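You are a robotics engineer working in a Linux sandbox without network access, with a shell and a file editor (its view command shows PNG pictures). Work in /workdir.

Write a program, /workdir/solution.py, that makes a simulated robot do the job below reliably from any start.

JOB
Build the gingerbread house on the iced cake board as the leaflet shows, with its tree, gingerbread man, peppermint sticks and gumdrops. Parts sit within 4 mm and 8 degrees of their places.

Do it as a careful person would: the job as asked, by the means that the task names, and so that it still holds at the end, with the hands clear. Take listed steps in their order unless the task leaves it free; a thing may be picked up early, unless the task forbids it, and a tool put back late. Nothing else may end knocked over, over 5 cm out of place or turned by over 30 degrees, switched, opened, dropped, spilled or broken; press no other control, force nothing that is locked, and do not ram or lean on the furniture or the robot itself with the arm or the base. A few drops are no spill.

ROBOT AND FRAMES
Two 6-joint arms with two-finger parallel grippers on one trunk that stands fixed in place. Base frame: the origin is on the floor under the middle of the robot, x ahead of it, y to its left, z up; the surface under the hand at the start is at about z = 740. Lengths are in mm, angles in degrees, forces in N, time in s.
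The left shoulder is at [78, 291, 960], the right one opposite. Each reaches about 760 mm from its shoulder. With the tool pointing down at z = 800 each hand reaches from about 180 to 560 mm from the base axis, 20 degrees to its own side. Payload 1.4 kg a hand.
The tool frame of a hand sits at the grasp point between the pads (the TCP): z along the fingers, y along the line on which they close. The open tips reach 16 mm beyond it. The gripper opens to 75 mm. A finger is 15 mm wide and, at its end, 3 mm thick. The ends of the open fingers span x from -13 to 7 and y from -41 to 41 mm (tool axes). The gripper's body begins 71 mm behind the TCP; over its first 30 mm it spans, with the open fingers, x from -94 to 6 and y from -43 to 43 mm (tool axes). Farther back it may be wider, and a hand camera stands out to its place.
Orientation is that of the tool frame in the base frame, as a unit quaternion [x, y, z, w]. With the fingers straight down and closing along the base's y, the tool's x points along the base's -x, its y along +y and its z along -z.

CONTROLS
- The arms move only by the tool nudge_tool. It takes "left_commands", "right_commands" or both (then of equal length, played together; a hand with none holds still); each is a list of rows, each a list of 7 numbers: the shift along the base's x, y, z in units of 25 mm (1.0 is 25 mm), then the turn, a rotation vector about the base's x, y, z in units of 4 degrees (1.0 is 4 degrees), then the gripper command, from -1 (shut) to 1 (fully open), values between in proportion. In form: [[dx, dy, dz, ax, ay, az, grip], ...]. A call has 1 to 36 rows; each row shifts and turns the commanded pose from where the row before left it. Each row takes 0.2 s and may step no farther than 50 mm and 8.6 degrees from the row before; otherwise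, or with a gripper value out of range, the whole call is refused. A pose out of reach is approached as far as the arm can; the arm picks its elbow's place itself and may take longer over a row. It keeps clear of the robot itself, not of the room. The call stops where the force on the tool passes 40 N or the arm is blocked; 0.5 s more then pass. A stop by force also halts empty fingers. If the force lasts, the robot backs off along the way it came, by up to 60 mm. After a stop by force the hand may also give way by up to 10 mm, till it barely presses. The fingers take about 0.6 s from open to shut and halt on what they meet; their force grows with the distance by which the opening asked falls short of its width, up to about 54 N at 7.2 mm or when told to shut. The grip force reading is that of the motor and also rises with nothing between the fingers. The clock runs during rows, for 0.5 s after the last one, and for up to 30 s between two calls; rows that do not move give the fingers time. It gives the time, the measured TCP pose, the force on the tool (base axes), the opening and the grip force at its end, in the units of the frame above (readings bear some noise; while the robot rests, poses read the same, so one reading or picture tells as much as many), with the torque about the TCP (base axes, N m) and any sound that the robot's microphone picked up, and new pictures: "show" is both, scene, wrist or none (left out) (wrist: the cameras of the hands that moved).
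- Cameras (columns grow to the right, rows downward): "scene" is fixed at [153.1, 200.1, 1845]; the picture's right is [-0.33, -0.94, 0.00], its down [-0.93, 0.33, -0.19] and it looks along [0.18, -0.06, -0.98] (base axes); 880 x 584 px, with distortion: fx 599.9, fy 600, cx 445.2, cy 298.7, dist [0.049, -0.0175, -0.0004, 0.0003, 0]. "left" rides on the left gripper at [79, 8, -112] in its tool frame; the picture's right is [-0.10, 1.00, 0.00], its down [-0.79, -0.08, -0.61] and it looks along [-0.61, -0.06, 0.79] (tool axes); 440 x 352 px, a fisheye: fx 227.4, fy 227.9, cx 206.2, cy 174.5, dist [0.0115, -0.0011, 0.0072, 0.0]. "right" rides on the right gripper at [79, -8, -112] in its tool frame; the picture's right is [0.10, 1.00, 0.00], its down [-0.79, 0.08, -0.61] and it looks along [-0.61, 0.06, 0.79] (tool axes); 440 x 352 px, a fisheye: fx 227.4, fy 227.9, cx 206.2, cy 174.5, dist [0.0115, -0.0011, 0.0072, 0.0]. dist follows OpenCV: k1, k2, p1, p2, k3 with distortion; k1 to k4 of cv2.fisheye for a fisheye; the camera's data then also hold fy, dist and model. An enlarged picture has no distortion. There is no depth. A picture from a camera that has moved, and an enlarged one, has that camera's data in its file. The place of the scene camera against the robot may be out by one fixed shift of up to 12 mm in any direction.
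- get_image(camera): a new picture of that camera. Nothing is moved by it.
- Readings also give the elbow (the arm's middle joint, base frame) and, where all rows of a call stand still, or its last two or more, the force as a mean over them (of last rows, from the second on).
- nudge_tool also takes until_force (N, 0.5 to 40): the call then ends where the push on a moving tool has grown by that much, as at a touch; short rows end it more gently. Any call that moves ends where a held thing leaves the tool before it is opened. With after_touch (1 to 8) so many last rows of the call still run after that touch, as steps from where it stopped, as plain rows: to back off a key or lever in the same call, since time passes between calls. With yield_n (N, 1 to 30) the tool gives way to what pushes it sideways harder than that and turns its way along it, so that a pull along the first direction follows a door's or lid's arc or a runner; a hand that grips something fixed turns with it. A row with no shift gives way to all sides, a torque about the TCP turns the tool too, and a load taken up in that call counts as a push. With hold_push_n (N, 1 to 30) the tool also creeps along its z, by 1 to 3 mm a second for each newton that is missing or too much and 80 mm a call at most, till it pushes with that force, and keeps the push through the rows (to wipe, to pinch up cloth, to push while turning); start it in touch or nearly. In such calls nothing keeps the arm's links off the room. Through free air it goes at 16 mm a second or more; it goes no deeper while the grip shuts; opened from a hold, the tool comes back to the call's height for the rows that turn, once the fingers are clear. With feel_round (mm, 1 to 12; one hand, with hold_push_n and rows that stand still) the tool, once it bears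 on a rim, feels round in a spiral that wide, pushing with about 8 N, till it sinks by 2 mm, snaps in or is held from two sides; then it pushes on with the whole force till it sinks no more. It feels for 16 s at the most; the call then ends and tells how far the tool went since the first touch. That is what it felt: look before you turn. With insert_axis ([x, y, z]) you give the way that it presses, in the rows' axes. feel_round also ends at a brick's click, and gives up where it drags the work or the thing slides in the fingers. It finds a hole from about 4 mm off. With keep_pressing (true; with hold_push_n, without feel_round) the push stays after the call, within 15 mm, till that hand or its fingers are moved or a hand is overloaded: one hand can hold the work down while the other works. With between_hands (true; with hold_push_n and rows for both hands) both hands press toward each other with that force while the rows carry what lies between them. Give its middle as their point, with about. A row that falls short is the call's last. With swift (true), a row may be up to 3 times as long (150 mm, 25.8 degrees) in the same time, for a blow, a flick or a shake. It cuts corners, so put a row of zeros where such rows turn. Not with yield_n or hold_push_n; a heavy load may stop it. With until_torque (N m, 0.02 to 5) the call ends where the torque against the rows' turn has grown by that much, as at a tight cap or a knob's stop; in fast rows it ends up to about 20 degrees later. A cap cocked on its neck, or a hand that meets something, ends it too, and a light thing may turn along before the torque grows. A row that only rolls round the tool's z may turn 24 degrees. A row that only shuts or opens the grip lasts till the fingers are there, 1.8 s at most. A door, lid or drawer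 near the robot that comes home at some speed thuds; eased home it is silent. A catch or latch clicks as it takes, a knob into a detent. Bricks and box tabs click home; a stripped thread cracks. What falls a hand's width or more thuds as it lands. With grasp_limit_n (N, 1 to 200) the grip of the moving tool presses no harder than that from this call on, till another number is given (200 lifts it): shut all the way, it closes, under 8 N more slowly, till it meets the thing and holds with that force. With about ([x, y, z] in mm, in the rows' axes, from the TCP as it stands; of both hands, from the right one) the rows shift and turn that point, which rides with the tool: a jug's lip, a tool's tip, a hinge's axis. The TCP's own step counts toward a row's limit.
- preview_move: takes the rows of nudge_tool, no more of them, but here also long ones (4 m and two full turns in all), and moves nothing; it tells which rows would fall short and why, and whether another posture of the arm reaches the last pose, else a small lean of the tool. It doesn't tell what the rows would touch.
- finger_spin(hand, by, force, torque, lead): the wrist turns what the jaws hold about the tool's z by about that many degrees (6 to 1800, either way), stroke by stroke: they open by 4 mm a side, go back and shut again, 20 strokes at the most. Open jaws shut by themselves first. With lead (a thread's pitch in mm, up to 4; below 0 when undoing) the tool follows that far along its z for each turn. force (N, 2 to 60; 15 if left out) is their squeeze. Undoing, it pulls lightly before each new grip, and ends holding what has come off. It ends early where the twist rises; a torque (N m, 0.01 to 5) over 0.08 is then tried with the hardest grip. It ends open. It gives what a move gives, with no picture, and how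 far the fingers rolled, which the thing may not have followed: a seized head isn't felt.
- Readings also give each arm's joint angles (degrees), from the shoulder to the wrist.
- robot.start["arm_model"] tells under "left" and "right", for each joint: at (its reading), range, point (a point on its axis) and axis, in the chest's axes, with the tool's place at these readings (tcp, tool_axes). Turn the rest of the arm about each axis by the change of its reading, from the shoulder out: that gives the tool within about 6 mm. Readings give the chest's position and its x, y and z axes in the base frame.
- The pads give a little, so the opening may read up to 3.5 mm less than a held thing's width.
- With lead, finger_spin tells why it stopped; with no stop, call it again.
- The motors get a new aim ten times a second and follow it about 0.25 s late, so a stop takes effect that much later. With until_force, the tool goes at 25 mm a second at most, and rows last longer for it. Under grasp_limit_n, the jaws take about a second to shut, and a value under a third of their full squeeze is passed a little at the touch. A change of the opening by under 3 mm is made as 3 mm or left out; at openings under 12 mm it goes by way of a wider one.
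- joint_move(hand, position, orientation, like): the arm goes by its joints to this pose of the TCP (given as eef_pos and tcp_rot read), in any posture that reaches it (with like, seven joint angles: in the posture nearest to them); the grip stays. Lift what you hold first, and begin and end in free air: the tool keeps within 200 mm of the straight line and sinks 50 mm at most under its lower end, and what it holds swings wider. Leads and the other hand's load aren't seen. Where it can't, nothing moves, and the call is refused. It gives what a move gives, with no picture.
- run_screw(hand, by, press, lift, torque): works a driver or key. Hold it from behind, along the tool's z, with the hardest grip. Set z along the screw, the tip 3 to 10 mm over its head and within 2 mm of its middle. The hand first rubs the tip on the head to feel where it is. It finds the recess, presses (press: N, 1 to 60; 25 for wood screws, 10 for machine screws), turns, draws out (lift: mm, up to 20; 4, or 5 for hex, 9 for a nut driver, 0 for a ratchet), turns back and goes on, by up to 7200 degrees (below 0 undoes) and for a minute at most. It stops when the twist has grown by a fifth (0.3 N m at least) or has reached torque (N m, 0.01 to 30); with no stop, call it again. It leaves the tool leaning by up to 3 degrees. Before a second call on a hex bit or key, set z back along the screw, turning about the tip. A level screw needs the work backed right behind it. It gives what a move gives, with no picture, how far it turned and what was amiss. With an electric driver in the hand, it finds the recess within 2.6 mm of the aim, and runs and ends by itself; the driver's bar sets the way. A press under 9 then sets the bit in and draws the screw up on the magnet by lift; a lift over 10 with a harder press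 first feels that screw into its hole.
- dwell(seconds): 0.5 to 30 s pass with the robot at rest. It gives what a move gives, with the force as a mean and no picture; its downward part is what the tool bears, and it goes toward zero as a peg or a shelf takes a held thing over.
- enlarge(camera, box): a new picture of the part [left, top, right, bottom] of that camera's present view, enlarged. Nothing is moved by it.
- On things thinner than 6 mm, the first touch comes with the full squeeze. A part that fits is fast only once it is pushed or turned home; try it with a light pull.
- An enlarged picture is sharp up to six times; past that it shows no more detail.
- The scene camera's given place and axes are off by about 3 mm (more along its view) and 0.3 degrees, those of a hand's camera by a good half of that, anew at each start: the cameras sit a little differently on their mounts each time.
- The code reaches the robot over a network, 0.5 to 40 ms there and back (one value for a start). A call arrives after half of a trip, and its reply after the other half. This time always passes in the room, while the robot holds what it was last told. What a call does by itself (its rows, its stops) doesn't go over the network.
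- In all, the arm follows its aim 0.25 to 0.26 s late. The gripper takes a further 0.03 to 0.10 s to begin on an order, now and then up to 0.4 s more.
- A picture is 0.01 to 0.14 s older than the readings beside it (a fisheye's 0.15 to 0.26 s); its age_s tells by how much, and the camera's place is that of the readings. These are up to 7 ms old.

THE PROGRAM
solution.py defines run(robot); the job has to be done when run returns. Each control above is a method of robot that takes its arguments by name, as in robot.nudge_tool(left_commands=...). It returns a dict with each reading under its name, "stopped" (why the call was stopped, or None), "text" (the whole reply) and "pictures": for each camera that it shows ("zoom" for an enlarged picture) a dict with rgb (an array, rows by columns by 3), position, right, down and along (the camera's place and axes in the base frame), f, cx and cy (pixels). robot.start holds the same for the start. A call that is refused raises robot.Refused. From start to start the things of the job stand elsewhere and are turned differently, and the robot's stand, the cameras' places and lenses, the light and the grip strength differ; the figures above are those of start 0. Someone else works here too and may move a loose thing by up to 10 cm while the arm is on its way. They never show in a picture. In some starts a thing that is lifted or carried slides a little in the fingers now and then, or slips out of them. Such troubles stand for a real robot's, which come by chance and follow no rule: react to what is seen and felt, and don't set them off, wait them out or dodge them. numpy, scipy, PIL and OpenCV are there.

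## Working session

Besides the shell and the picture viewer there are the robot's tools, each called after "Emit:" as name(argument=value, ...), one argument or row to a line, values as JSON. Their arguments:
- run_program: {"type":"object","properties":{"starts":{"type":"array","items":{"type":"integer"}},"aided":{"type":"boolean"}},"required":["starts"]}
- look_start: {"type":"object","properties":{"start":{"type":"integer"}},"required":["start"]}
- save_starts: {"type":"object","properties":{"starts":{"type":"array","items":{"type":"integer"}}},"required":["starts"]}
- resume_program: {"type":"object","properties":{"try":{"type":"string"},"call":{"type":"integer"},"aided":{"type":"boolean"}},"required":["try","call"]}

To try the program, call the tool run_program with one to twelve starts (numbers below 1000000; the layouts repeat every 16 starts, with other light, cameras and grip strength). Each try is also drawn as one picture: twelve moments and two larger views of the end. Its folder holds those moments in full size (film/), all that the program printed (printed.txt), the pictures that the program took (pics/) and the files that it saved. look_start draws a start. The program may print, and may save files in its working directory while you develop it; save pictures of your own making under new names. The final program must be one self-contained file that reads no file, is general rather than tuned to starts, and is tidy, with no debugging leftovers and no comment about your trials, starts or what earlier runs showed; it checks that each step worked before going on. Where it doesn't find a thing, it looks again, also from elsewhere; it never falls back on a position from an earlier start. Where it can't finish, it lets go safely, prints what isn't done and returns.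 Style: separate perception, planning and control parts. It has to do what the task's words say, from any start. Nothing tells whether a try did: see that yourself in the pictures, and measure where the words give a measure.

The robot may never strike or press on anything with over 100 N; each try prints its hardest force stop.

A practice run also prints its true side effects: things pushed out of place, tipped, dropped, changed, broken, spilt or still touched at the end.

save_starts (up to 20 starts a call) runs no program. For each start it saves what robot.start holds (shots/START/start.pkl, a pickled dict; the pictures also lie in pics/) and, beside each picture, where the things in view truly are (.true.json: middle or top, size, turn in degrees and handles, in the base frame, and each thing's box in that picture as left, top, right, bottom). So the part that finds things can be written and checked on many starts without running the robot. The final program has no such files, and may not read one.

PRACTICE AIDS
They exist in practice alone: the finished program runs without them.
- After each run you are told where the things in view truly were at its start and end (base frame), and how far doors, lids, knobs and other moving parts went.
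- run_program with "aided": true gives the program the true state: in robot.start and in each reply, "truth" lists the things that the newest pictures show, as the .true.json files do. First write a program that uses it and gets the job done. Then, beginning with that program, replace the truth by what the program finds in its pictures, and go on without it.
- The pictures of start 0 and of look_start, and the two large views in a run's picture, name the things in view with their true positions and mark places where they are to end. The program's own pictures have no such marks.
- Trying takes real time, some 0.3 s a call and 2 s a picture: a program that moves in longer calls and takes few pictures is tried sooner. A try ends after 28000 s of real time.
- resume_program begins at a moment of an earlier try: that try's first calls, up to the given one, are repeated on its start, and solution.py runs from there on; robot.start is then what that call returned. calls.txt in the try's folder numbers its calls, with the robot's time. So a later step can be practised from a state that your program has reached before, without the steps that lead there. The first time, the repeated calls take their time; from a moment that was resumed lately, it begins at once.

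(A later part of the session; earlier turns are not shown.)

```bash
cd /workdir/runs; for s in 52 53 58; do echo == $s; awk '/STATE/{f=1} f' 047_start$s/log.txt | grep -v "creep\|hover\| board (\|moved\|scattered\|STATE\|  look \|lifted\|down " | sed -E 's/(seek [a-z ]+\(\([^)]*\),\([^)]*\),\([^)]*\)).*\) ([0-9]+)$/\1 \2/' | cut -c1-190; done
```

```text
== 52
[78 172s] PLAN yellow gumdrop right 2.30 0 20.00 [-0.1 -0.1 -1.0 0.9 0.9 20.4] 
[78 172s] PICK yellow gumdrop lies False [188.6 -118.4 749.5] [-0.0 -0.0 1.0] TRUE ()
[86 187s] INTERRUPTED right None (right hand out of reach, approached as far as the arm can: row 1 (row 1: the arm would meet the robot's body; short by 2.0 mm and 0.0 degrees))
[86 187s] TROUBLE FellShort the right arm does not reach
[89 191s] PLAN yellow gumdrop right 2.50 0 20.00 [-0.2 -0.2 -1.0 1.3 1.3 20.3] 
[89 191s] PICK yellow gumdrop lies False [188.6 -118.8 749.5] [-0.0 -0.0 1.0] TRUE ()
[101 209s]   gripped 19.20 5.60
[107 213s]   in hand (13,0.36) [-1.1 0.2 -0.4 -0.1 -0.2 -0.0]
[140 246s]   SET yellow gumdrop [0.8 -0.7 3.0 -0.5 0.6 0.0] (16,0.52) TRUE ([-203.7 -19.2 -9.5],31,0)
[141 248s] PLAN red gumdrop right 1.80 0 20.00 [0.0 0.0 -1.0 -0.0 -0.0 20.5] 
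[141 248s] PICK red gumdrop lies False [390.8 -263.3 749.5] [-0.0 0.0 1.0] TRUE (((404.00,-257.00,750.00),30.00,0))
[153 268s]   gripped 18.30 6.30
[159 273s]   in hand (18,0.51) [-0.1 0.6 0.2 -0.0 -0.3 -0.0]
[160 279s] DROP red gumdrop [336.7 -80.6 802.9] [-0.4 0.4 0.8]
[161 280s] TROUBLE Stopped dropped
[165 284s] seek red gumdrop ((1.00,342,-85,0,2),(0.92,349,-81,46,0),(0.88,349,-88,-17,0) 4
[172 301s] seek red gumdrop ((0.98,341,-83,0,2),(0.69,333,-85,-176,0),(0.68,333,-86,-160,0) 29
[172 301s] PLAN red gumdrop right 1.90 0 20.00 [0.0 0.0 -1.0 -0.0 -0.0 20.5] 
[172 301s] PICK red gumdrop lies False [340.9 -83.2 759.5] [0.0 0.0 1.0] TRUE (((351.00,-78.00,759.00),29.00,0))
[184 323s]   gripped 18.60 6.50
[190 328s]   in hand (17,0.52) [0.0 0.6 0.2 0.1 0.0 -0.0]
[224 366s]   SET red gumdrop [0.4 2.3 0.9 0.2 -0.2 -0.0] (30,0.81) TRUE ([-0.1 1.2 -0.5],8,0)
[225 368s] PLAN stick right 0.00 0 20.00 [0.0 0.0 -1.0 -0.0 -0.0 55.0] 
[225 368s] PICK stick lies False [402.6 -144.6 775.0] [-0.0 0.0 1.0] TRUE (((414.00,-139.00,775.00),-124.00,0),((392.00,-173.00,775.00),-124.00,0))
[237 384s]   gripped 8.10 21.90
[243 389s]   in hand (22,0.96) [0.2 0.1 0.0 -0.3 0.0 -0.0]
[244 393s] DROP stick [377.2 -59.1 792.0] [-0.6 0.0 0.8]
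[245 394s] TROUBLE Stopped dropped
[249 398s] seek stick ((1.00,354,-136,171,0),(0.86,353,-134,-14,0),(0.43,405,-160,33,0) 14
[257 420s] seek stick ((0.92,388,-136,20,0),(0.39,395,-186,-26,0)) 2
[257 420s] PLAN stick right 0.00 0 20.00 [0.0 0.0 -1.0 -0.0 0.0 55.0] 
[257 420s] PICK stick lies False [379.3 -179.4 775.0] [-0.0 0.0 1.0] TRUE (((364.00,-129.00,745.00),91.00,90),((392.00,-173.00,775.00),-124.00,0))
[269 438s]   gripped 9.00 6.00
[275 443s]   in hand (26,0.96) [-0.9 -0.0 0.0 -0.1 -1.0 0.0]
[311 471s]   SET stick [-1.0 -0.5 -0.4 -0.1 -1.1 -0.4] (48,0.76) TRUE ([0.5 0.3 0.0],20,0)
[312 473s] PLAN chimney right 0.10 0 20.00 [0.0 0.1 -1.0 -0.0 -0.6 46.0] 
[312 473s] PICK chimney lies False [396.4 -323.3 763.5] [0.0 0.0 1.0] TRUE (((410.00,-316.00,763.00),-163.00,0))
[314 480s] seek chimney ((0.95,393,-325,-163,2),(0.87,393,-325,16,2),(0.63,392,-321,12,2) 20
[324 493s]   gripped 35.00 4.50
[330 498s]   in hand (57,0.83) [-0.0 -1.0 -0.9 0.1 0.3 0.3]
[331 502s] DROP chimney [368.8 -229.2 789.3] [-0.2 0.5 0.8]
[332 503s] TROUBLE Stopped dropped
[336 507s] seek chimney ((0.46,367,-251,90,0),(0.44,362,-251,75,0),(0.44,365,-250,90,0) 102
[337 507s] seek chimney ((0.44,365,-250,90,0),(0.44,363,-250,75,0),(0.43,366,-249,105,0) 102
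[338 507s] seek chimney ((0.51,364,-254,175,1),(0.49,364,-254,174,1),(0.46,365,-254,176,1) 102
[348 563s] seek chimney ((0.28,370,-252,172,1),(0.28,370,-252,172,1),(0.27,370,-252,171,1) 36
[350 573s] seek chimney ((0.45,362,-242,169,1),(0.44,364,-249,75,0),(0.44,360,-248,60,0) 102
[351 573s] seek chimney ((0.51,364,-254,174,1),(0.51,364,-254,175,1),(0.50,365,-254,176,1) 102
[356 605s] seek chimney ((0.18,367,-244,-126,1),(0.13,371,-232,-180,0),(0.12,348,-249,-152,1) 12
[358 611s] seek chimney ((0.26,314,63,-121,1),(0.26,312,60,-122,1),(0.25,330,58,76,2) 54
[360 620s] seek chimney ((0.04,563,-396,-60,1),(0.03,569,-420,-90,1),(0.03,569,-418,180,0) 30
[362 626s] seek chimney ((0.03,536,-141,75,0),(0.02,568,-108,-165,0),(0.01,577,-121,-87,1) 30
[364 634s] seek chimney ((0.67,202,-43,-77,2),(0.62,200,-42,-2,2),(0.60,206,-41,178,2) 54
[369 647s] seek chimney ((0.16,173,-40,0,0),(0.13,190,-9,59,1),(0.13,193,-47,34,2) 12
[371 654s] seek chimney ((0.09,150,-452,-44,1),(0.04,166,-459,-165,0),(0.04,169,-495,-165,0) 30
[373 661s] seek chimney ((0.00,546,-102,30,2),(0.00,534,-106,120,2),(0.00,554,-98,90,2) 30
[375 669s] seek chimney ((0.10,570,-427,165,0),(0.04,586,-403,-45,1),(0.04,562,-394,-46,1) 30
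[377 675s] seek chimney ((0.31,342,70,89,2),(0.31,338,61,-171,2),(0.29,342,72,89,2) 54
[378 675s] seek chimney ((0.30,237,18,165,0),(0.29,239,12,165,0),(0.24,184,19,-3,0) 54
[379 675s] seek chimney ((0.00,493,287,45,2),(0.00,494,286,135,2),(0.00,495,282,75,2) 30
[381 687s] seek chimney ((0.08,498,454,0,2),(0.07,496,455,105,2),(0.01,479,348,-45,0) 30
[382 687s] seek chimney ((0.25,134,395,107,2),(0.00,148,230,0,2),(0.00,148,230,105,2) 30
[383 687s] seek chimney ((0.11,500,454,0,2),(0.02,496,458,75,2),(0.02,502,302,0,2) 30
[385 694s] seek chimney ((0.06,500,434,0,2),(0.03,449,458,0,0),(0.02,455,458,90,1) 30
[387 699s] seek chimney ((0.12,122,511,15,0),(0.10,163,653,-135,0),(0.05,159,649,-30,1) 30
[389 704s] seek chimney ((0.06,499,466,0,2),(0.04,468,411,30,0),(0.02,454,458,0,0) 30
[389 704s] GIVEN UP the chimney is not to be found
[391 715s] DONE 
    yellow gumdrop: ([-10.3 65.3 -0.5],8,0)
    red gumdrop: ([-0.1 1.2 -0.5],8,0)
    stick: ([0.5 0.3 0.0],20,0)
== 53
[110 238s] PLAN yellow gumdrop right 7.80 0 20.00 [-0.5 -0.3 -0.8 3.5 2.0 19.2] 
[110 238s] PICK yellow gumdrop lies False [166.9 -214.5 749.5] [-0.0 0.0 1.0] TRUE ()
[121 268s] INTERRUPTED right None (right hand out of reach, approached as far as the arm can: row 1 (row 1: the arm would meet the robot's body; short by 1.0 mm and 0.0 degrees))
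[121 268s] TROUBLE FellShort the right arm does not reach
[124 271s] INTERRUPTED right None (right hand out of reach, approached as far as the arm can: row 2 (row 2: the arm would meet the robot's body; short by 7.0 mm and 0.0 degrees))
[124 271s] PLAN yellow gumdrop right 8.20 0 20.00 [-0.5 -0.1 -0.9 3.4 0.9 19.6] RELAY
[124 271s] PICK yellow gumdrop lies False [166.5 -212.4 749.5] [0.0 0.0 1.0] TRUE ()
[136 306s]   gripped 19.00 7.10
[142 311s]   in hand (19,0.58) [1.8 -0.1 0.3 0.0 1.2 0.0]
[178 350s] PLAN yellow gumdrop right 1.80 0 20.00 [0.0 -0.1 -1.0 -0.2 0.6 20.5] 
[178 350s] PICK yellow gumdrop lies False [350.0 -400.0 749.5] [-0.0 0.0 1.0] TRUE ()
[190 369s]   gripped 19.00 7.00
[196 373s]   in hand (20,0.54) [0.4 1.0 -1.0 0.2 0.2 -0.0]
[231 413s]   SET yellow gumdrop [-1.1 0.4 2.0 -0.6 -0.7 -0.2] (24,0.73) TRUE ([245.3 -252.6 -9.5],-3,0)
[232 415s] PLAN red gumdrop right 3.00 0 20.00 [0.3 0.4 -0.9 -1.8 -3.0 19.6] 
[232 415s] PICK red gumdrop lies False [471.9 -468.9 749.5] [-0.0 0.0 1.0] TRUE (((478.00,-455.00,750.00),166.00,0))
[234 432s] INTERRUPTED right stopped in row 4 (right hand): the arm was blocked; the commanded pose is now the measured one ()
[234 432s] TROUBLE Stopped stopped in row 4 (right hand): the arm was blocked; the commanded pose is now the measured one
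[237 436s] PLAN red gumdrop right 3.50 0 20.00 [0.2 0.4 -0.9 -1.5 -2.6 19.8] 
[237 436s] PICK red gumdrop lies False [471.9 -468.9 749.5] [-0.0 0.0 1.0] TRUE (((478.00,-455.00,750.00),166.00,0))
[249 454s]   gripped 18.90 5.30
[255 459s]   in hand (24,0.65) [0.1 -0.0 -0.6 -0.7 0.3 -0.0]
[256 465s] DROP red gumdrop [395.5 -193.1 791.9] [0.5 -0.2 0.9]
[257 466s] TROUBLE Stopped dropped
[262 475s] seek red gumdrop ((1.00,391,-191,0,2),(0.91,384,-197,-135,0),(0.82,386,-198,-120,0) 11
[270 495s] seek red gumdrop ((0.94,389,-190,2,2),(0.66,381,-193,-178,0),(0.65,381,-192,-178,0) 29
[270 495s] PLAN red gumdrop right 1.80 0 20.00 [0.0 0.0 -1.0 -0.0 -0.0 20.5] 
[270 495s] PICK red gumdrop lies False [389.5 -189.5 749.5] [0.0 -0.0 1.0] TRUE (((390.00,-180.00,750.00),179.00,0))
[282 518s]   gripped 18.70 4.50
[288 523s]   in hand (22,0.69) [-0.1 0.2 -0.0 0.2 -0.0 -0.0]
[291 540s] RESYNC left [1.7 -0.7 0.0 0.9 1.3 0.5]
[326 564s]   SET red gumdrop [0.4 -0.2 0.0 0.1 -0.0 -0.1] (28,0.90) TRUE ([0.2 -0.7 -0.5],8,0)
[327 566s] PLAN stick right 0.20 0 20.00 [0.1 -0.0 -1.0 -0.6 0.0 55.0] 
[327 566s] PICK stick lies False [469.6 -225.3 775.0] [-0.0 0.0 1.0] TRUE (((473.00,-213.00,775.00),-77.00,0),((482.00,-252.00,775.00),-77.00,0))
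[346 590s]   gripped 7.50 24.60
[352 595s]   in hand (14,0.78) [-0.4 0.1 0.0 -0.1 -0.3 -0.0]
[353 599s] DROP stick [446.6 -152.1 794.7] [0.1 -0.5 0.8]
[354 601s] TROUBLE Stopped dropped
[359 609s] seek stick ((0.46,462,-227,114,0),(0.38,462,-225,111,0),(0.36,437,-176,139,0) 34
[360 609s] seek stick ((0.33,454,-196,-35,0),(0.30,507,-226,-50,0),(0.29,468,-221,123,0) 34
[361 609s] seek stick ((0.51,460,-227,104,0),(0.46,459,-226,104,0),(0.46,441,-168,101,0) 34
[367 632s] seek stick ((0.70,463,-188,110,0),(0.44,493,-190,156,0),(0.39,470,-182,-68,0) 28
[367 632s] PLAN stick right 0.50 0 20.00 [0.2 -0.0 -1.0 -1.2 0.0 54.9] 
[367 632s] PICK stick lies False [481.8 -263.4 775.0] [-0.0 -0.0 1.0] TRUE (((457.00,-209.00,761.00),14.00,90),((482.00,-252.00,775.00),-77.00,0))
[393 664s]   gripped 8.70 10.40
[399 668s]   in hand (14,0.82) [0.6 -0.0 0.0 0.1 0.5 0.0]
[435 711s]   SET stick [0.4 -0.5 0.7 0.5 -0.1 -0.5] (37,0.54) TRUE ([-0.5 1.3 0.0],-10,0)
[436 713s] PLAN chimney right 2.10 0 20.00 [0.6 0.0 -0.8 -4.5 0.0 44.4] 
[436 713s] PICK chimney lies False [461.9 -358.6 763.5] [0.0 -0.0 1.0] TRUE (((466.00,-346.00,763.00),35.00,0))
[438 724s] seek chimney ((0.93,463,-360,34,2)) 1
[448 735s]   gripped 28.70 5.90
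[455 740s]   in hand (80,0.82) [1.7 0.1 -0.6 -0.2 2.6 -0.1]
[456 745s] DROP chimney [434.0 -144.3 804.4] [-0.4 -0.3 0.8]
[457 746s] TROUBLE Stopped dropped
[462 757s] seek chimney ((1.00,420,-155,-150,0),(1.00,395,-138,166,2),(0.64,418,-181,-150,1) 52
[471 787s] seek chimney ((0.95,421,-153,-165,0),(0.37,424,-182,-145,1),(0.37,422,-183,-146,1) 58
[471 787s] PLAN chimney right 2.00 0 20.00 [0.6 -0.0 -0.8 -4.5 0.0 44.4] 
[471 787s] PICK chimney lies True [401.8 -166.5 756.8] [-0.8 -0.6 0.0] TRUE (((399.00,-157.00,757.00),35.00,87))
[483 813s] TROUBLE Lost lost sight of the chimney
[488 823s] seek chimney ((0.92,425,-153,-168,0),(0.89,390,-175,45,0),(0.65,394,-140,-55,0) 75
[492 836s] seek chimney ((0.86,420,-153,-165,0),(0.86,420,-152,-165,0),(0.86,420,-152,-150,0) 58
[492 836s] PLAN chimney right 2.00 0 20.00 [0.6 -0.0 -0.8 -4.5 0.0 44.4] 
[492 836s] PICK chimney lies True [401.0 -165.8 756.9] [-0.8 -0.6 0.0] TRUE (((399.00,-157.00,757.00),35.00,87))
[503 852s] TROUBLE Lost lost sight of the chimney
[508 862s] seek chimney ((0.92,424,-153,-167,0),(0.89,388,-174,45,0),(0.61,394,-140,-55,0) 75
[514 882s] seek chimney ((0.91,422,-153,-165,0),(0.45,421,-152,-56,1),(0.44,421,-151,-56,1) 57
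[514 882s] PLAN chimney right 2.00 0 20.00 [0.6 -0.0 -0.8 -4.5 0.0 44.4] 
[514 882s] PICK chimney lies True [402.3 -166.5 756.9] [-0.8 -0.6 0.0] TRUE (((399.00,-157.00,757.00),35.00,87))
[526 908s] TROUBLE Lost lost sight of the chimney
[531 918s] seek chimney ((0.92,425,-154,-167,0),(0.89,390,-175,45,0),(0.70,395,-141,-55,0) 75
[537 940s] seek chimney ((0.91,421,-152,-134,0),(0.90,422,-153,-165,0),(0.43,421,-152,-56,1) 63
[537 940s] PLAN chimney right 2.00 0 20.00 [0.6 -0.0 -0.8 -4.5 0.0 44.4] 
[537 940s] PICK chimney lies True [401.8 -165.4 757.1] [-0.8 -0.6 0.0] TRUE (((399.00,-157.00,757.00),35.00,87))
[549 969s] TROUBLE Lost lost sight of the chimney
[554 979s] seek chimney ((0.96,424,-153,-167,0),(0.89,389,-175,45,0),(0.91,405,-160,121,2) 53
[560 1001s] seek chimney ((0.91,422,-153,-165,0),(0.40,387,-173,122,1),(0.40,388,-176,122,1) 57
[560 1001s] PLAN chimney right 2.00 0 20.00 [0.6 -0.0 -0.8 -4.5 0.0 44.4] 
[560 1001s] PICK chimney lies True [402.2 -166.2 756.8] [-0.8 -0.6 0.0] TRUE (((399.00,-157.00,757.00),35.00,87))
[572 1029s] TROUBLE Lost lost sight of the chimney
[577 1039s] seek chimney ((0.92,425,-153,-167,0),(0.89,390,-174,45,0),(0.64,395,-141,-55,0) 75
[583 1060s] seek chimney ((0.90,422,-152,-179,0),(0.90,422,-153,-165,0),(0.89,421,-152,-179,0) 81
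[583 1060s] PLAN chimney right 2.00 0 20.00 [0.6 -0.0 -0.8 -4.5 0.0 44.4] 
[583 1060s] PICK chimney lies True [402.5 -165.3 757.0] [-0.8 -0.6 0.0] TRUE (((399.00,-157.00,757.00),35.00,87))
[595 1091s] TROUBLE Lost lost sight of the chimney
[600 1101s] seek chimney ((0.96,424,-153,-159,0),(0.89,386,-172,30,0),(0.65,394,-140,-57,0) 76
[604 1117s] seek chimney ((0.89,420,-151,-150,0),(0.88,420,-152,-165,0),(0.88,420,-152,-165,0) 82
[604 1117s] GIVEN UP the chimney does not stay in its place
[606 1133s] DONE 
    yellow gumdrop: ([-32.6 57.1 -0.5],8,0)
    red gumdrop: ([0.2 -0.7 -0.5],8,0)
    stick: ([-0.5 1.3 0.0],-10,0)
== 58
[80 167s] PLAN red gumdrop left 2.10 0 20.00 [0.0 0.0 -1.0 -0.0 -0.0 20.5] 
[80 167s] PICK red gumdrop lies False [275.0 -114.5 749.5] [-0.0 -0.0 1.0] TRUE (((273.00,-113.00,750.00),-62.00,0))
[94 197s]   gripped 25.10 2.30
[94 197s] TROUBLE Lost lost sight of the red gumdrop
[99 208s] seek red gumdrop ((1.00,271,-125,0,2)) 1
[99 208s] PLAN red gumdrop left 2.10 0 20.00 [0.0 0.0 -1.0 -0.0 -0.0 20.5] 
[99 208s] PICK red gumdrop lies False [271.3 -125.1 749.5] [0.0 0.0 1.0] TRUE (((277.00,-119.00,750.00),-62.00,0))
[112 228s]   gripped 24.30 2.00
[112 228s] TROUBLE Lost lost sight of the red gumdrop
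[116 233s] seek red gumdrop ((1.00,275,-128,0,2)) 1
[116 233s] PLAN red gumdrop left 2.20 0 20.00 [0.0 0.0 -1.0 -0.0 -0.0 20.5] 
[116 233s] PICK red gumdrop lies False [275.0 -127.8 749.5] [0.0 0.0 1.0] TRUE (((279.00,-123.00,750.00),-63.00,0))
[128 250s]   gripped 19.40 4.90
[136 256s]   in hand (26,0.62) [-0.2 -0.5 -0.9 0.2 0.1 0.0]
[137 260s] DROP red gumdrop [380.6 26.3 828.2] [-0.5 -0.3 0.8]
[138 262s] TROUBLE Stopped dropped
[143 270s] seek red gumdrop ((1.00,378,34,120,0),(1.00,383,27,0,2)) 2
[151 288s] seek red gumdrop ((0.89,380,26,1,2),(0.64,372,23,-162,0),(0.63,372,23,-162,0) 29
[151 288s] PLAN red gumdrop left 1.90 0 20.00 [-0.0 0.0 -1.0 0.0 -0.0 20.5] 
[151 288s] PICK red gumdrop lies False [380.3 26.2 759.5] [0.0 0.0 1.0] TRUE (((379.00,24.00,759.00),-65.00,0))
[164 319s]   gripped 19.00 7.30
[170 324s]   in hand (30,0.79) [-0.8 0.2 1.0 -0.3 0.2 -0.0]
[203 359s]   SET red gumdrop [0.4 -0.1 2.1 -0.9 -0.3 0.2] (29,0.72) TRUE ([-0.4 0.5 -0.5],36,0)
[204 360s] PLAN stick left 1.80 0 20.00 [-0.0 -0.7 -0.7 0.0 4.9 52.9] 
[204 360s] PICK stick lies False [508.2 -76.0 775.0] [-0.0 0.0 1.0] TRUE (((510.00,-75.00,775.00),-92.00,0),((509.00,-115.00,775.00),-92.00,0))
[217 392s]   gripped 8.00 22.80
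[223 397s]   in hand (48,0.86) [0.0 -0.7 0.0 0.3 -0.2 0.0]
[224 402s] DROP stick [451.4 36.3 831.2] [0.1 0.4 0.9]
[225 403s] TROUBLE Stopped dropped
[230 414s] seek stick ((0.95,464,41,-124,0),(0.89,424,-4,-114,0),(0.28,414,42,-101,0) 6
[238 436s] seek stick ((0.82,468,50,-127,0),(0.82,431,-1,60,0),(0.80,467,50,-124,0) 25
[238 436s] PLAN stick right 1.80 0 20.00 [-0.0 -0.7 -0.7 0.0 4.9 52.9] 
[238 436s] PICK stick lies False [513.1 -109.0 775.0] [0.0 0.0 1.0] TRUE (((440.00,15.00,755.00),142.00,90),((509.00,-115.00,775.00),-92.00,0))
[250 460s]   gripped 8.40 12.40
[256 464s]   in hand (51,0.91) [0.2 0.8 0.0 -0.8 0.0 0.0]
[295 506s]   SET stick [-0.0 -0.9 0.6 -1.8 0.8 -0.3] (87,0.89) TRUE ([1.4 0.5 -0.0],-1,0)
[296 508s] PLAN chimney right 2.10 0 20.00 [0.0 0.7 -0.7 -0.0 -4.9 43.9] 
[296 508s] PICK chimney lies False [496.2 -320.9 763.5] [0.0 0.0 1.0] TRUE (((493.00,-321.00,763.00),81.00,0))
[298 517s] seek chimney ((0.88,493,-323,-98,2),(0.88,493,-323,-98,2),(0.84,492,-322,83,2) 26
[309 530s]   gripped 34.60 6.10
[315 534s]   in hand (101,0.90) [0.0 1.7 -1.6 -3.6 -0.3 -0.1]
[316 542s] DROP chimney [446.6 -75.0 814.2] [0.2 0.4 0.9]
[317 543s] TROUBLE Stopped dropped
[322 551s] seek chimney ((0.79,455,-79,43,1),(0.78,451,-79,44,1),(0.65,454,-82,49,1) 98
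[328 575s] seek chimney ((0.30,476,-90,12,2),(0.29,476,-90,-166,2),(0.28,477,-90,12,2) 36
[330 585s] seek chimney ((0.81,456,-76,42,1),(0.89,481,-108,-129,2),(0.75,453,-77,46,1) 102
[338 614s] seek chimney ((0.33,456,-84,-45,0),(0.33,456,-85,-45,0),(0.32,452,-84,-58,0) 60
[338 614s] GIVEN UP the chimney is out of reach
[340 635s] DONE 
    red gumdrop: ([-0.4 0.5 -0.5],36,0)
    stick: ([1.4 0.5 -0.0],-1,0)
```

```bash
cd /workdir/dev; cat sheet.py | head -30; ls /workdir/runs/047_start49/pics | head -3
```

```text
"""sheet.py RUN first last [step] : contact sheet of the fit overlays"""
from tools import *
import sys,os
run=glob.glob('/workdir/runs/'+sys.argv[1])[0]; want=sys.argv[2:]
fs=sorted(glob.glob(run+'/fits/*.jpg'))
def ok(n):
    for w in want:
        a,_,b=w.partition('-')
        if int(a)<=n<=int(b or a): return True
ims=[]
for f in fs:
    n=int(os.path.basename(f)[:4])
    if ok(n):
        im=cv2.imread(f)
        for k in range(im.shape[1]//440):
            t=im[:,440*k:440*k+440].copy(); cv2.putText(t,str(n),(4,18),0,0.6,(0,255,255),2); ims.append(t)
n=len(ims); cols=min(n,4 if n>6 else 3); grid(ims,cols,(440,440) if n<=6 else (380,380))
000_left.json
000_left.png
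000_right.json
```

```bash
cd /workdir/dev; ls; wc -l src/*; cat src/h_scene.py
```

```text
bak
base0.py
boardP.pkl
board_fit.py
build.py
calib.pkl
calib2.pkl
calib_fit.py
dbg.py
ed.py
ev.py
fake.py
fingerP.pkl
finger_fit.py
fric.py
fz.py
grips.py
jl.py
lg.sh
lint.py
looks.py
partsP.pkl
parts_param.py
plan2.py
plan3.py
plan4.py
plan5.py
plan_test.py
py
recorder.py
replay.py
rerun.py
shape.py
sheet.py
src
state.py
survey_test.py
tools.py
tr.py
truth.py
z13.pkl
z5.pkl
z6.pkl
   188 src/a_geometry.py
   172 src/b_kit.py
    32 src/c_hand.py
   270 src/d_vision.py
   123 src/e_search.py
    86 src/f_kinematics.py
   247 src/g_arm.py
   193 src/h_scene.py
   182 src/i_space.py
   241 src/j_plan.py
   177 src/k_moves.py
   526 src/l_handle.py
   117 src/m_job.py
  2554 total
from g_arm import *

# ======================================================================================
# Perception: the arms' joint offsets, and where the things of the job stand
# ======================================================================================

BOARD_TOP = TABLE_Z + BOARD_THICKNESS
MOUNT_LOW, MOUNT_HIGH = np.array([-80, -440, 794]), np.array([163, 440, 861])
PACKED = {"wide rack": zip(("wall", "wall", "doorway gable", "window gable"), (shift(0, y, RACK_FLOOR) for y in RACK_SLOTS)),
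          "narrow rack": zip(("door", "man", "lower tree half", "upper tree half"), (shift(0, y, RACK_FLOOR) for y in RACK_SLOTS)),
          "stick holder": [("stick", shift(x, 0, 4)) for x in (-20, 20)]}
PACKED = {name: list(parts) for name, parts in PACKED.items()}
# What stands on the table, with the turn (degrees) after which it looks the same, and the step to seek it by.
STANDING = {"board": (360, 4), "wide rack": (360, 6), "narrow rack": (360, 6), "roof": (180, 6), "chimney": (180, 15),
            "stick holder": (180, 10), "red gumdrop": (1, 1), "green gumdrop": (1, 1), "yellow gumdrop": (1, 1)}
STANDING_DOUBTS = {"wide rack": (0, 180), "narrow rack": (0, 180)}
# Shares of a thing's outline: with which no better fit need be sought, with which it is sure to be the thing, and so on.
FULL_SHARE, SURE_SHARE, LEAST_SHARE, FAINT_SHARE = 0.9, 0.75, 0.62, 0.25


def resting(thing, mm, degrees):
    """The spread, in its own axes, of a thing that may shift over the table and turn on it."""
    up = np.abs(thing.world[2, :3]) > 0.7
    return np.r_[np.where(up, 0.01, mm), np.where(up, degrees, 0.002)]


class Calibration:
    """Fits each arm's joint offsets, and the board's place, to where the hand cameras saw the board."""

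    MIDDLE, NOISE = shift(-20, 0, 110), np.r_[0.7, 0.7, 0.7, np.radians([0.25, 0.25, 0.25])]

    def __init__(self, arms, board):
        self.arms, self.board, self.sightings = arms, board, []

    def add(self, arm):
        self.sightings.append((self.arms.index(arm), arm.read, inverse(self.board.world) @ arm.camera.world))

    def _misses(self, v):
        board = shift(v[12], v[13], BOARD_TOP) @ turn(Z, v[14])
        found = [v[:12] / 4]
        for i, read, seen in self.sightings:
            arm = self.arms[i]
            reckoned = arm.linkage.tool(read + np.radians(v[6 * i:6 * i + 6])) @ self.MIDDLE
            found.append(pose_twist(inverse(reckoned) @ board @ seen @ inverse(arm.camera.local) @ self.MIDDLE) / self.NOISE)
        return np.concatenate(found)

    def solve(self):
        """Gives the typical miss, in units of the expected noise."""
        first = np.r_[np.degrees([a.offsets for a in self.arms]).ravel(), self.board.local[:2, 3], yaw_of(self.board.local)]
        result = least_squares(self._misses, first, loss="soft_l1", ftol=1e-4)
        self.board.local = shift(*result.x[12:14], BOARD_TOP) @ turn(Z, result.x[14])
        for arm, offsets in zip(self.arms, np.radians(result.x[:12]).reshape(2, 6)):
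            arm.offsets = offsets
            arm.set_bias(offsets)
        return float(np.sqrt(np.mean(result.fun[12:] ** 2)))


class Scene:
    """The things of the job, as Bodies named for their shapes; what stands on a thing has it as its parent."""

    def __init__(self, arms):
        self.arms, self.things, self.tints, self.places, self.failed, self.fallen = arms, [], {}, {}, set(), set()
        self.board, self.ground = self.add("board"), Body("table", np.eye(4))
        self.mount = Body("mount", np.eye(4), block(MOUNT_LOW, MOUNT_HIGH, HAND))
        self.unseen = [Body("unseen", np.eye(4), block((170, -600, TABLE_Z), (700, 620, 860), UNSURE))]
        self.table, self.seen_from = [(0, 0, -1)], None
        self.far_edge = np.array([[0.0], [560.0], [20.0]])

    def add(self, name):
        thing = Body(name, np.eye(4), SHAPES[name])
        self.things += [thing, *(Body(part, T, SHAPES[part], thing) for part, T in PACKED.get(name, ()))]
        return thing

    def family(self, thing):
        return [b for b in self.things if thing in b.chain()]

    def named(self, name):
        return [b for b in self.things if b.name == name]

    def other(self, arm):
        return self.arms[1 - self.arms.index(arm)]

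    def snapshot(self, arm, view, known=()):
        return Snapshot(view, self.tints.get(arm, 0), [*known, self.mount, *(b for a in self.arms for b in a.parts)])

    def landmarks(self, thing):
        """What is not to be taken for a thing that is sought; it may lie on the board's bare top."""
        others = [b for b in self.things if thing not in b.chain()]
        return [Body("icing", b.world, SHAPES["icing"]) if b is self.board else b for b in others]

    def near(self, point, reach=300):
        """The bodies that may hide something at a point, or show behind it."""
        close = [b for b in self.things if np.linalg.norm(b.world[:2, 3] - point[:2]) < reach]
        return [*close, self.mount, *(b for arm in self.arms for b in arm.parts)]

    def on_table(self, point):
        return np.all([a * point[0] + b * point[1] + c < 0 for a, b, c in self.table], axis=0)

    def may_be_at(self, thing, x, y):
        """The leaflet's pictures, beyond the board and the racks, are not to be taken for small things."""
        corner = self.board.world[:2, 3] - (0, 100)
        short_of_leaflet = (x < corner[0]) | (y < corner[1]) | ((x < self.backdrop(y, TABLE_Z)) & (not self.unseen))
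        return self.on_table((x, y)) & (short_of_leaflet | thing.name.endswith(("board", "rack")))

    def level_of(self, thing, point):
        """The height of a loose thing's foot, if it is at this point."""
        over_board = np.all(np.abs(apply(inverse(self.board.world), point)[:2]) < BOARD_HALF)
        return BOARD_TOP if thing is self.board or (over_board and thing in self.fallen) else TABLE_Z

    def seek(self, thing, snapshots, area=WORK_AREA, spread=(2, 0.5), count=10):
        """Puts a thing where the snapshots show it best; gives the share of its outline that shows there."""
        rests = [(np.eye(4), *STANDING[thing.name])] if thing.name in STANDING else []
        rests += [(rest, 360, 15) for rest in LYING.get(thing.name, ()) if thing in self.fallen]
        last_yaw, trials = yaw_of(thing.local), []
        for rest, period, step in rests:
            trials += self._trials(thing, rest, np.arange(0, period, step), snapshots, area, spread, count)
        log("seek", thing.name, [(round(t[1], 2), *np.round(t[2][:2, 3]).astype(int).tolist(), round(yaw_of(t[2])), int(t[2][2, :3].__abs__().argmax())) for t in sorted(trials, key=lambda t: -t[0])[:6]], len(trials))
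        _, share, thing.local, self.seen_from = max(trials, key=lambda trial: trial[0])
        if not thing.lies:
            period = STANDING[thing.name][0]
            thing.local = thing.local @ turn(Z, period * round((last_yaw - yaw_of(thing.local)) / period))
        return share

    def _trials(self, thing, rest, yaws, snapshots, area, spread, count):
        """Fits of a thing that rests in one way: where its colours show; a small one also at all turns round the best."""
        family, trials, scatter = self.family(thing), [], np.random.default_rng(0)
        field = ColourField(snapshots, area, joined([b.mesh.moved(rest @ inverse(thing.world) @ b.world) for b in family]))

        def try_at(T, weight):
            T = shift(z=self.level_of(thing, T[:3, 3]) - T[2, 3]) @ T
            thing.local = T @ rest
            share, seen_from = self._verify(family, apply(T, field.marks[0][1]), snapshots, spread)
            trials.append((share * weight, share, thing.local, seen_from))

        level = BOARD_TOP if thing is self.board else TABLE_Z
        for score, T in field.candidates(level, yaws, count, lambda x, y: self.may_be_at(thing, x, y)):
            for yaw in STANDING_DOUBTS.get(thing.name, (0,)):
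                try_at(T @ turn(Z, yaw), score ** 0.25)
            if max(trial[1] for trial in trials) > SURE_SHARE:
                break
        for yaw in scatter.permutation(np.arange(0, 360, 15)) if thing.name in LYING and len(yaws) > 1 else ():
            merit, share, local, _ = max(trials, key=lambda trial: trial[0])
            if FAINT_SHARE < share < FULL_SHARE:
                try_at(local @ inverse(rest) @ shift(*scatter.normal(0, 4, 2)) @ turn(Z, yaw), merit / share)
        return trials

    def _verify(self, family, points, snapshots, spread):
        """Fits a thing to the snapshots that show it largest; gives its support and the pose of their first camera."""
        def size(view):
            return view.f[0] / np.linalg.norm((view.camera.world - family[0].world)[:3, 3])

        def worth(s):
            return s.sample(points[None])[1].mean() ** 2 * np.sqrt(size(s.view))

        views = [s.view.fixed() for s in sorted(snapshots, key=worth, reverse=True)[:3] if worth(s) > 0.1]
        if not views:
            return 0.0, snapshots[0].view.camera.world
        free = {family[0]: resting(family[0], 10, 10), **{v.camera: np.repeat(spread, 3) for v in views}}
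        others = [b for b in self.near(family[0].position) if b in self.things or b is self.mount]
        fit = Fit(views, family, others, free, (30, 22) * int(size(views[0]) > 2.4) + (16, 12, 9, 7, 5, 3))
        return float(np.mean([fit.support([b])[1] for b in family])), views[0].camera.world

    def place_mount(self, views):
        """The plate that carries the arms overhangs the table; where its edge shows, its place is measured."""
        self.mount.mesh = block((MOUNT_HIGH[0] - 300, -380, MOUNT_LOW[2]), (MOUNT_HIGH[0], 380, MOUNT_HIGH[2]), HAND)
        fit = Fit(views, [self.mount], [], {self.mount: (5, 0.01, 0.01, 0.002, 0.002, 0.3)}, (20, 14, 9, 6))
        self.mount.mesh = block(MOUNT_LOW, MOUNT_HIGH, HAND)
        log("mount", fit.support([self.mount]), self.mount.local[0, 3], yaw_of(self.mount.local))

    def loose(self, name):
        return [b for b in self.named(name) if b not in self.places]

    @contextmanager
    def supposing(self, thing, parent, local):
        before = thing.parent, thing.local
        thing.parent, thing.local = parent, local
        try:
            yield
        finally:
            thing.parent, thing.local = before

    def backdrop(self, y, z):
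        """How far ahead the room is free: the leaflet leans away behind the things, and other gear stands upright."""
        y_marks, edge, lean = self.far_edge
        return np.interp(y, y_marks, edge) + np.clip(0.5 * (z - TABLE_Z), 0, np.interp(y, y_marks, lean))

    def note_far_edge(self):
        points = np.vstack([apply(b.world, surface(b.mesh, 4.0)[0]) for b in self.things])
        y = np.arange(-700, 701, 20.0)
        beside = np.maximum(np.abs(points[:, 1] - y[:, None]) - 100, 0)
        edge = np.maximum(np.max(points[:, 0] - 0.5 * beside, axis=1) + 25, 495)
        edge = edge if self.unseen else np.maximum(edge, self.far_edge[1])
        self.far_edge = y, edge, np.clip(y - self.board.world[1, 3] + 60, 0, 110)
```

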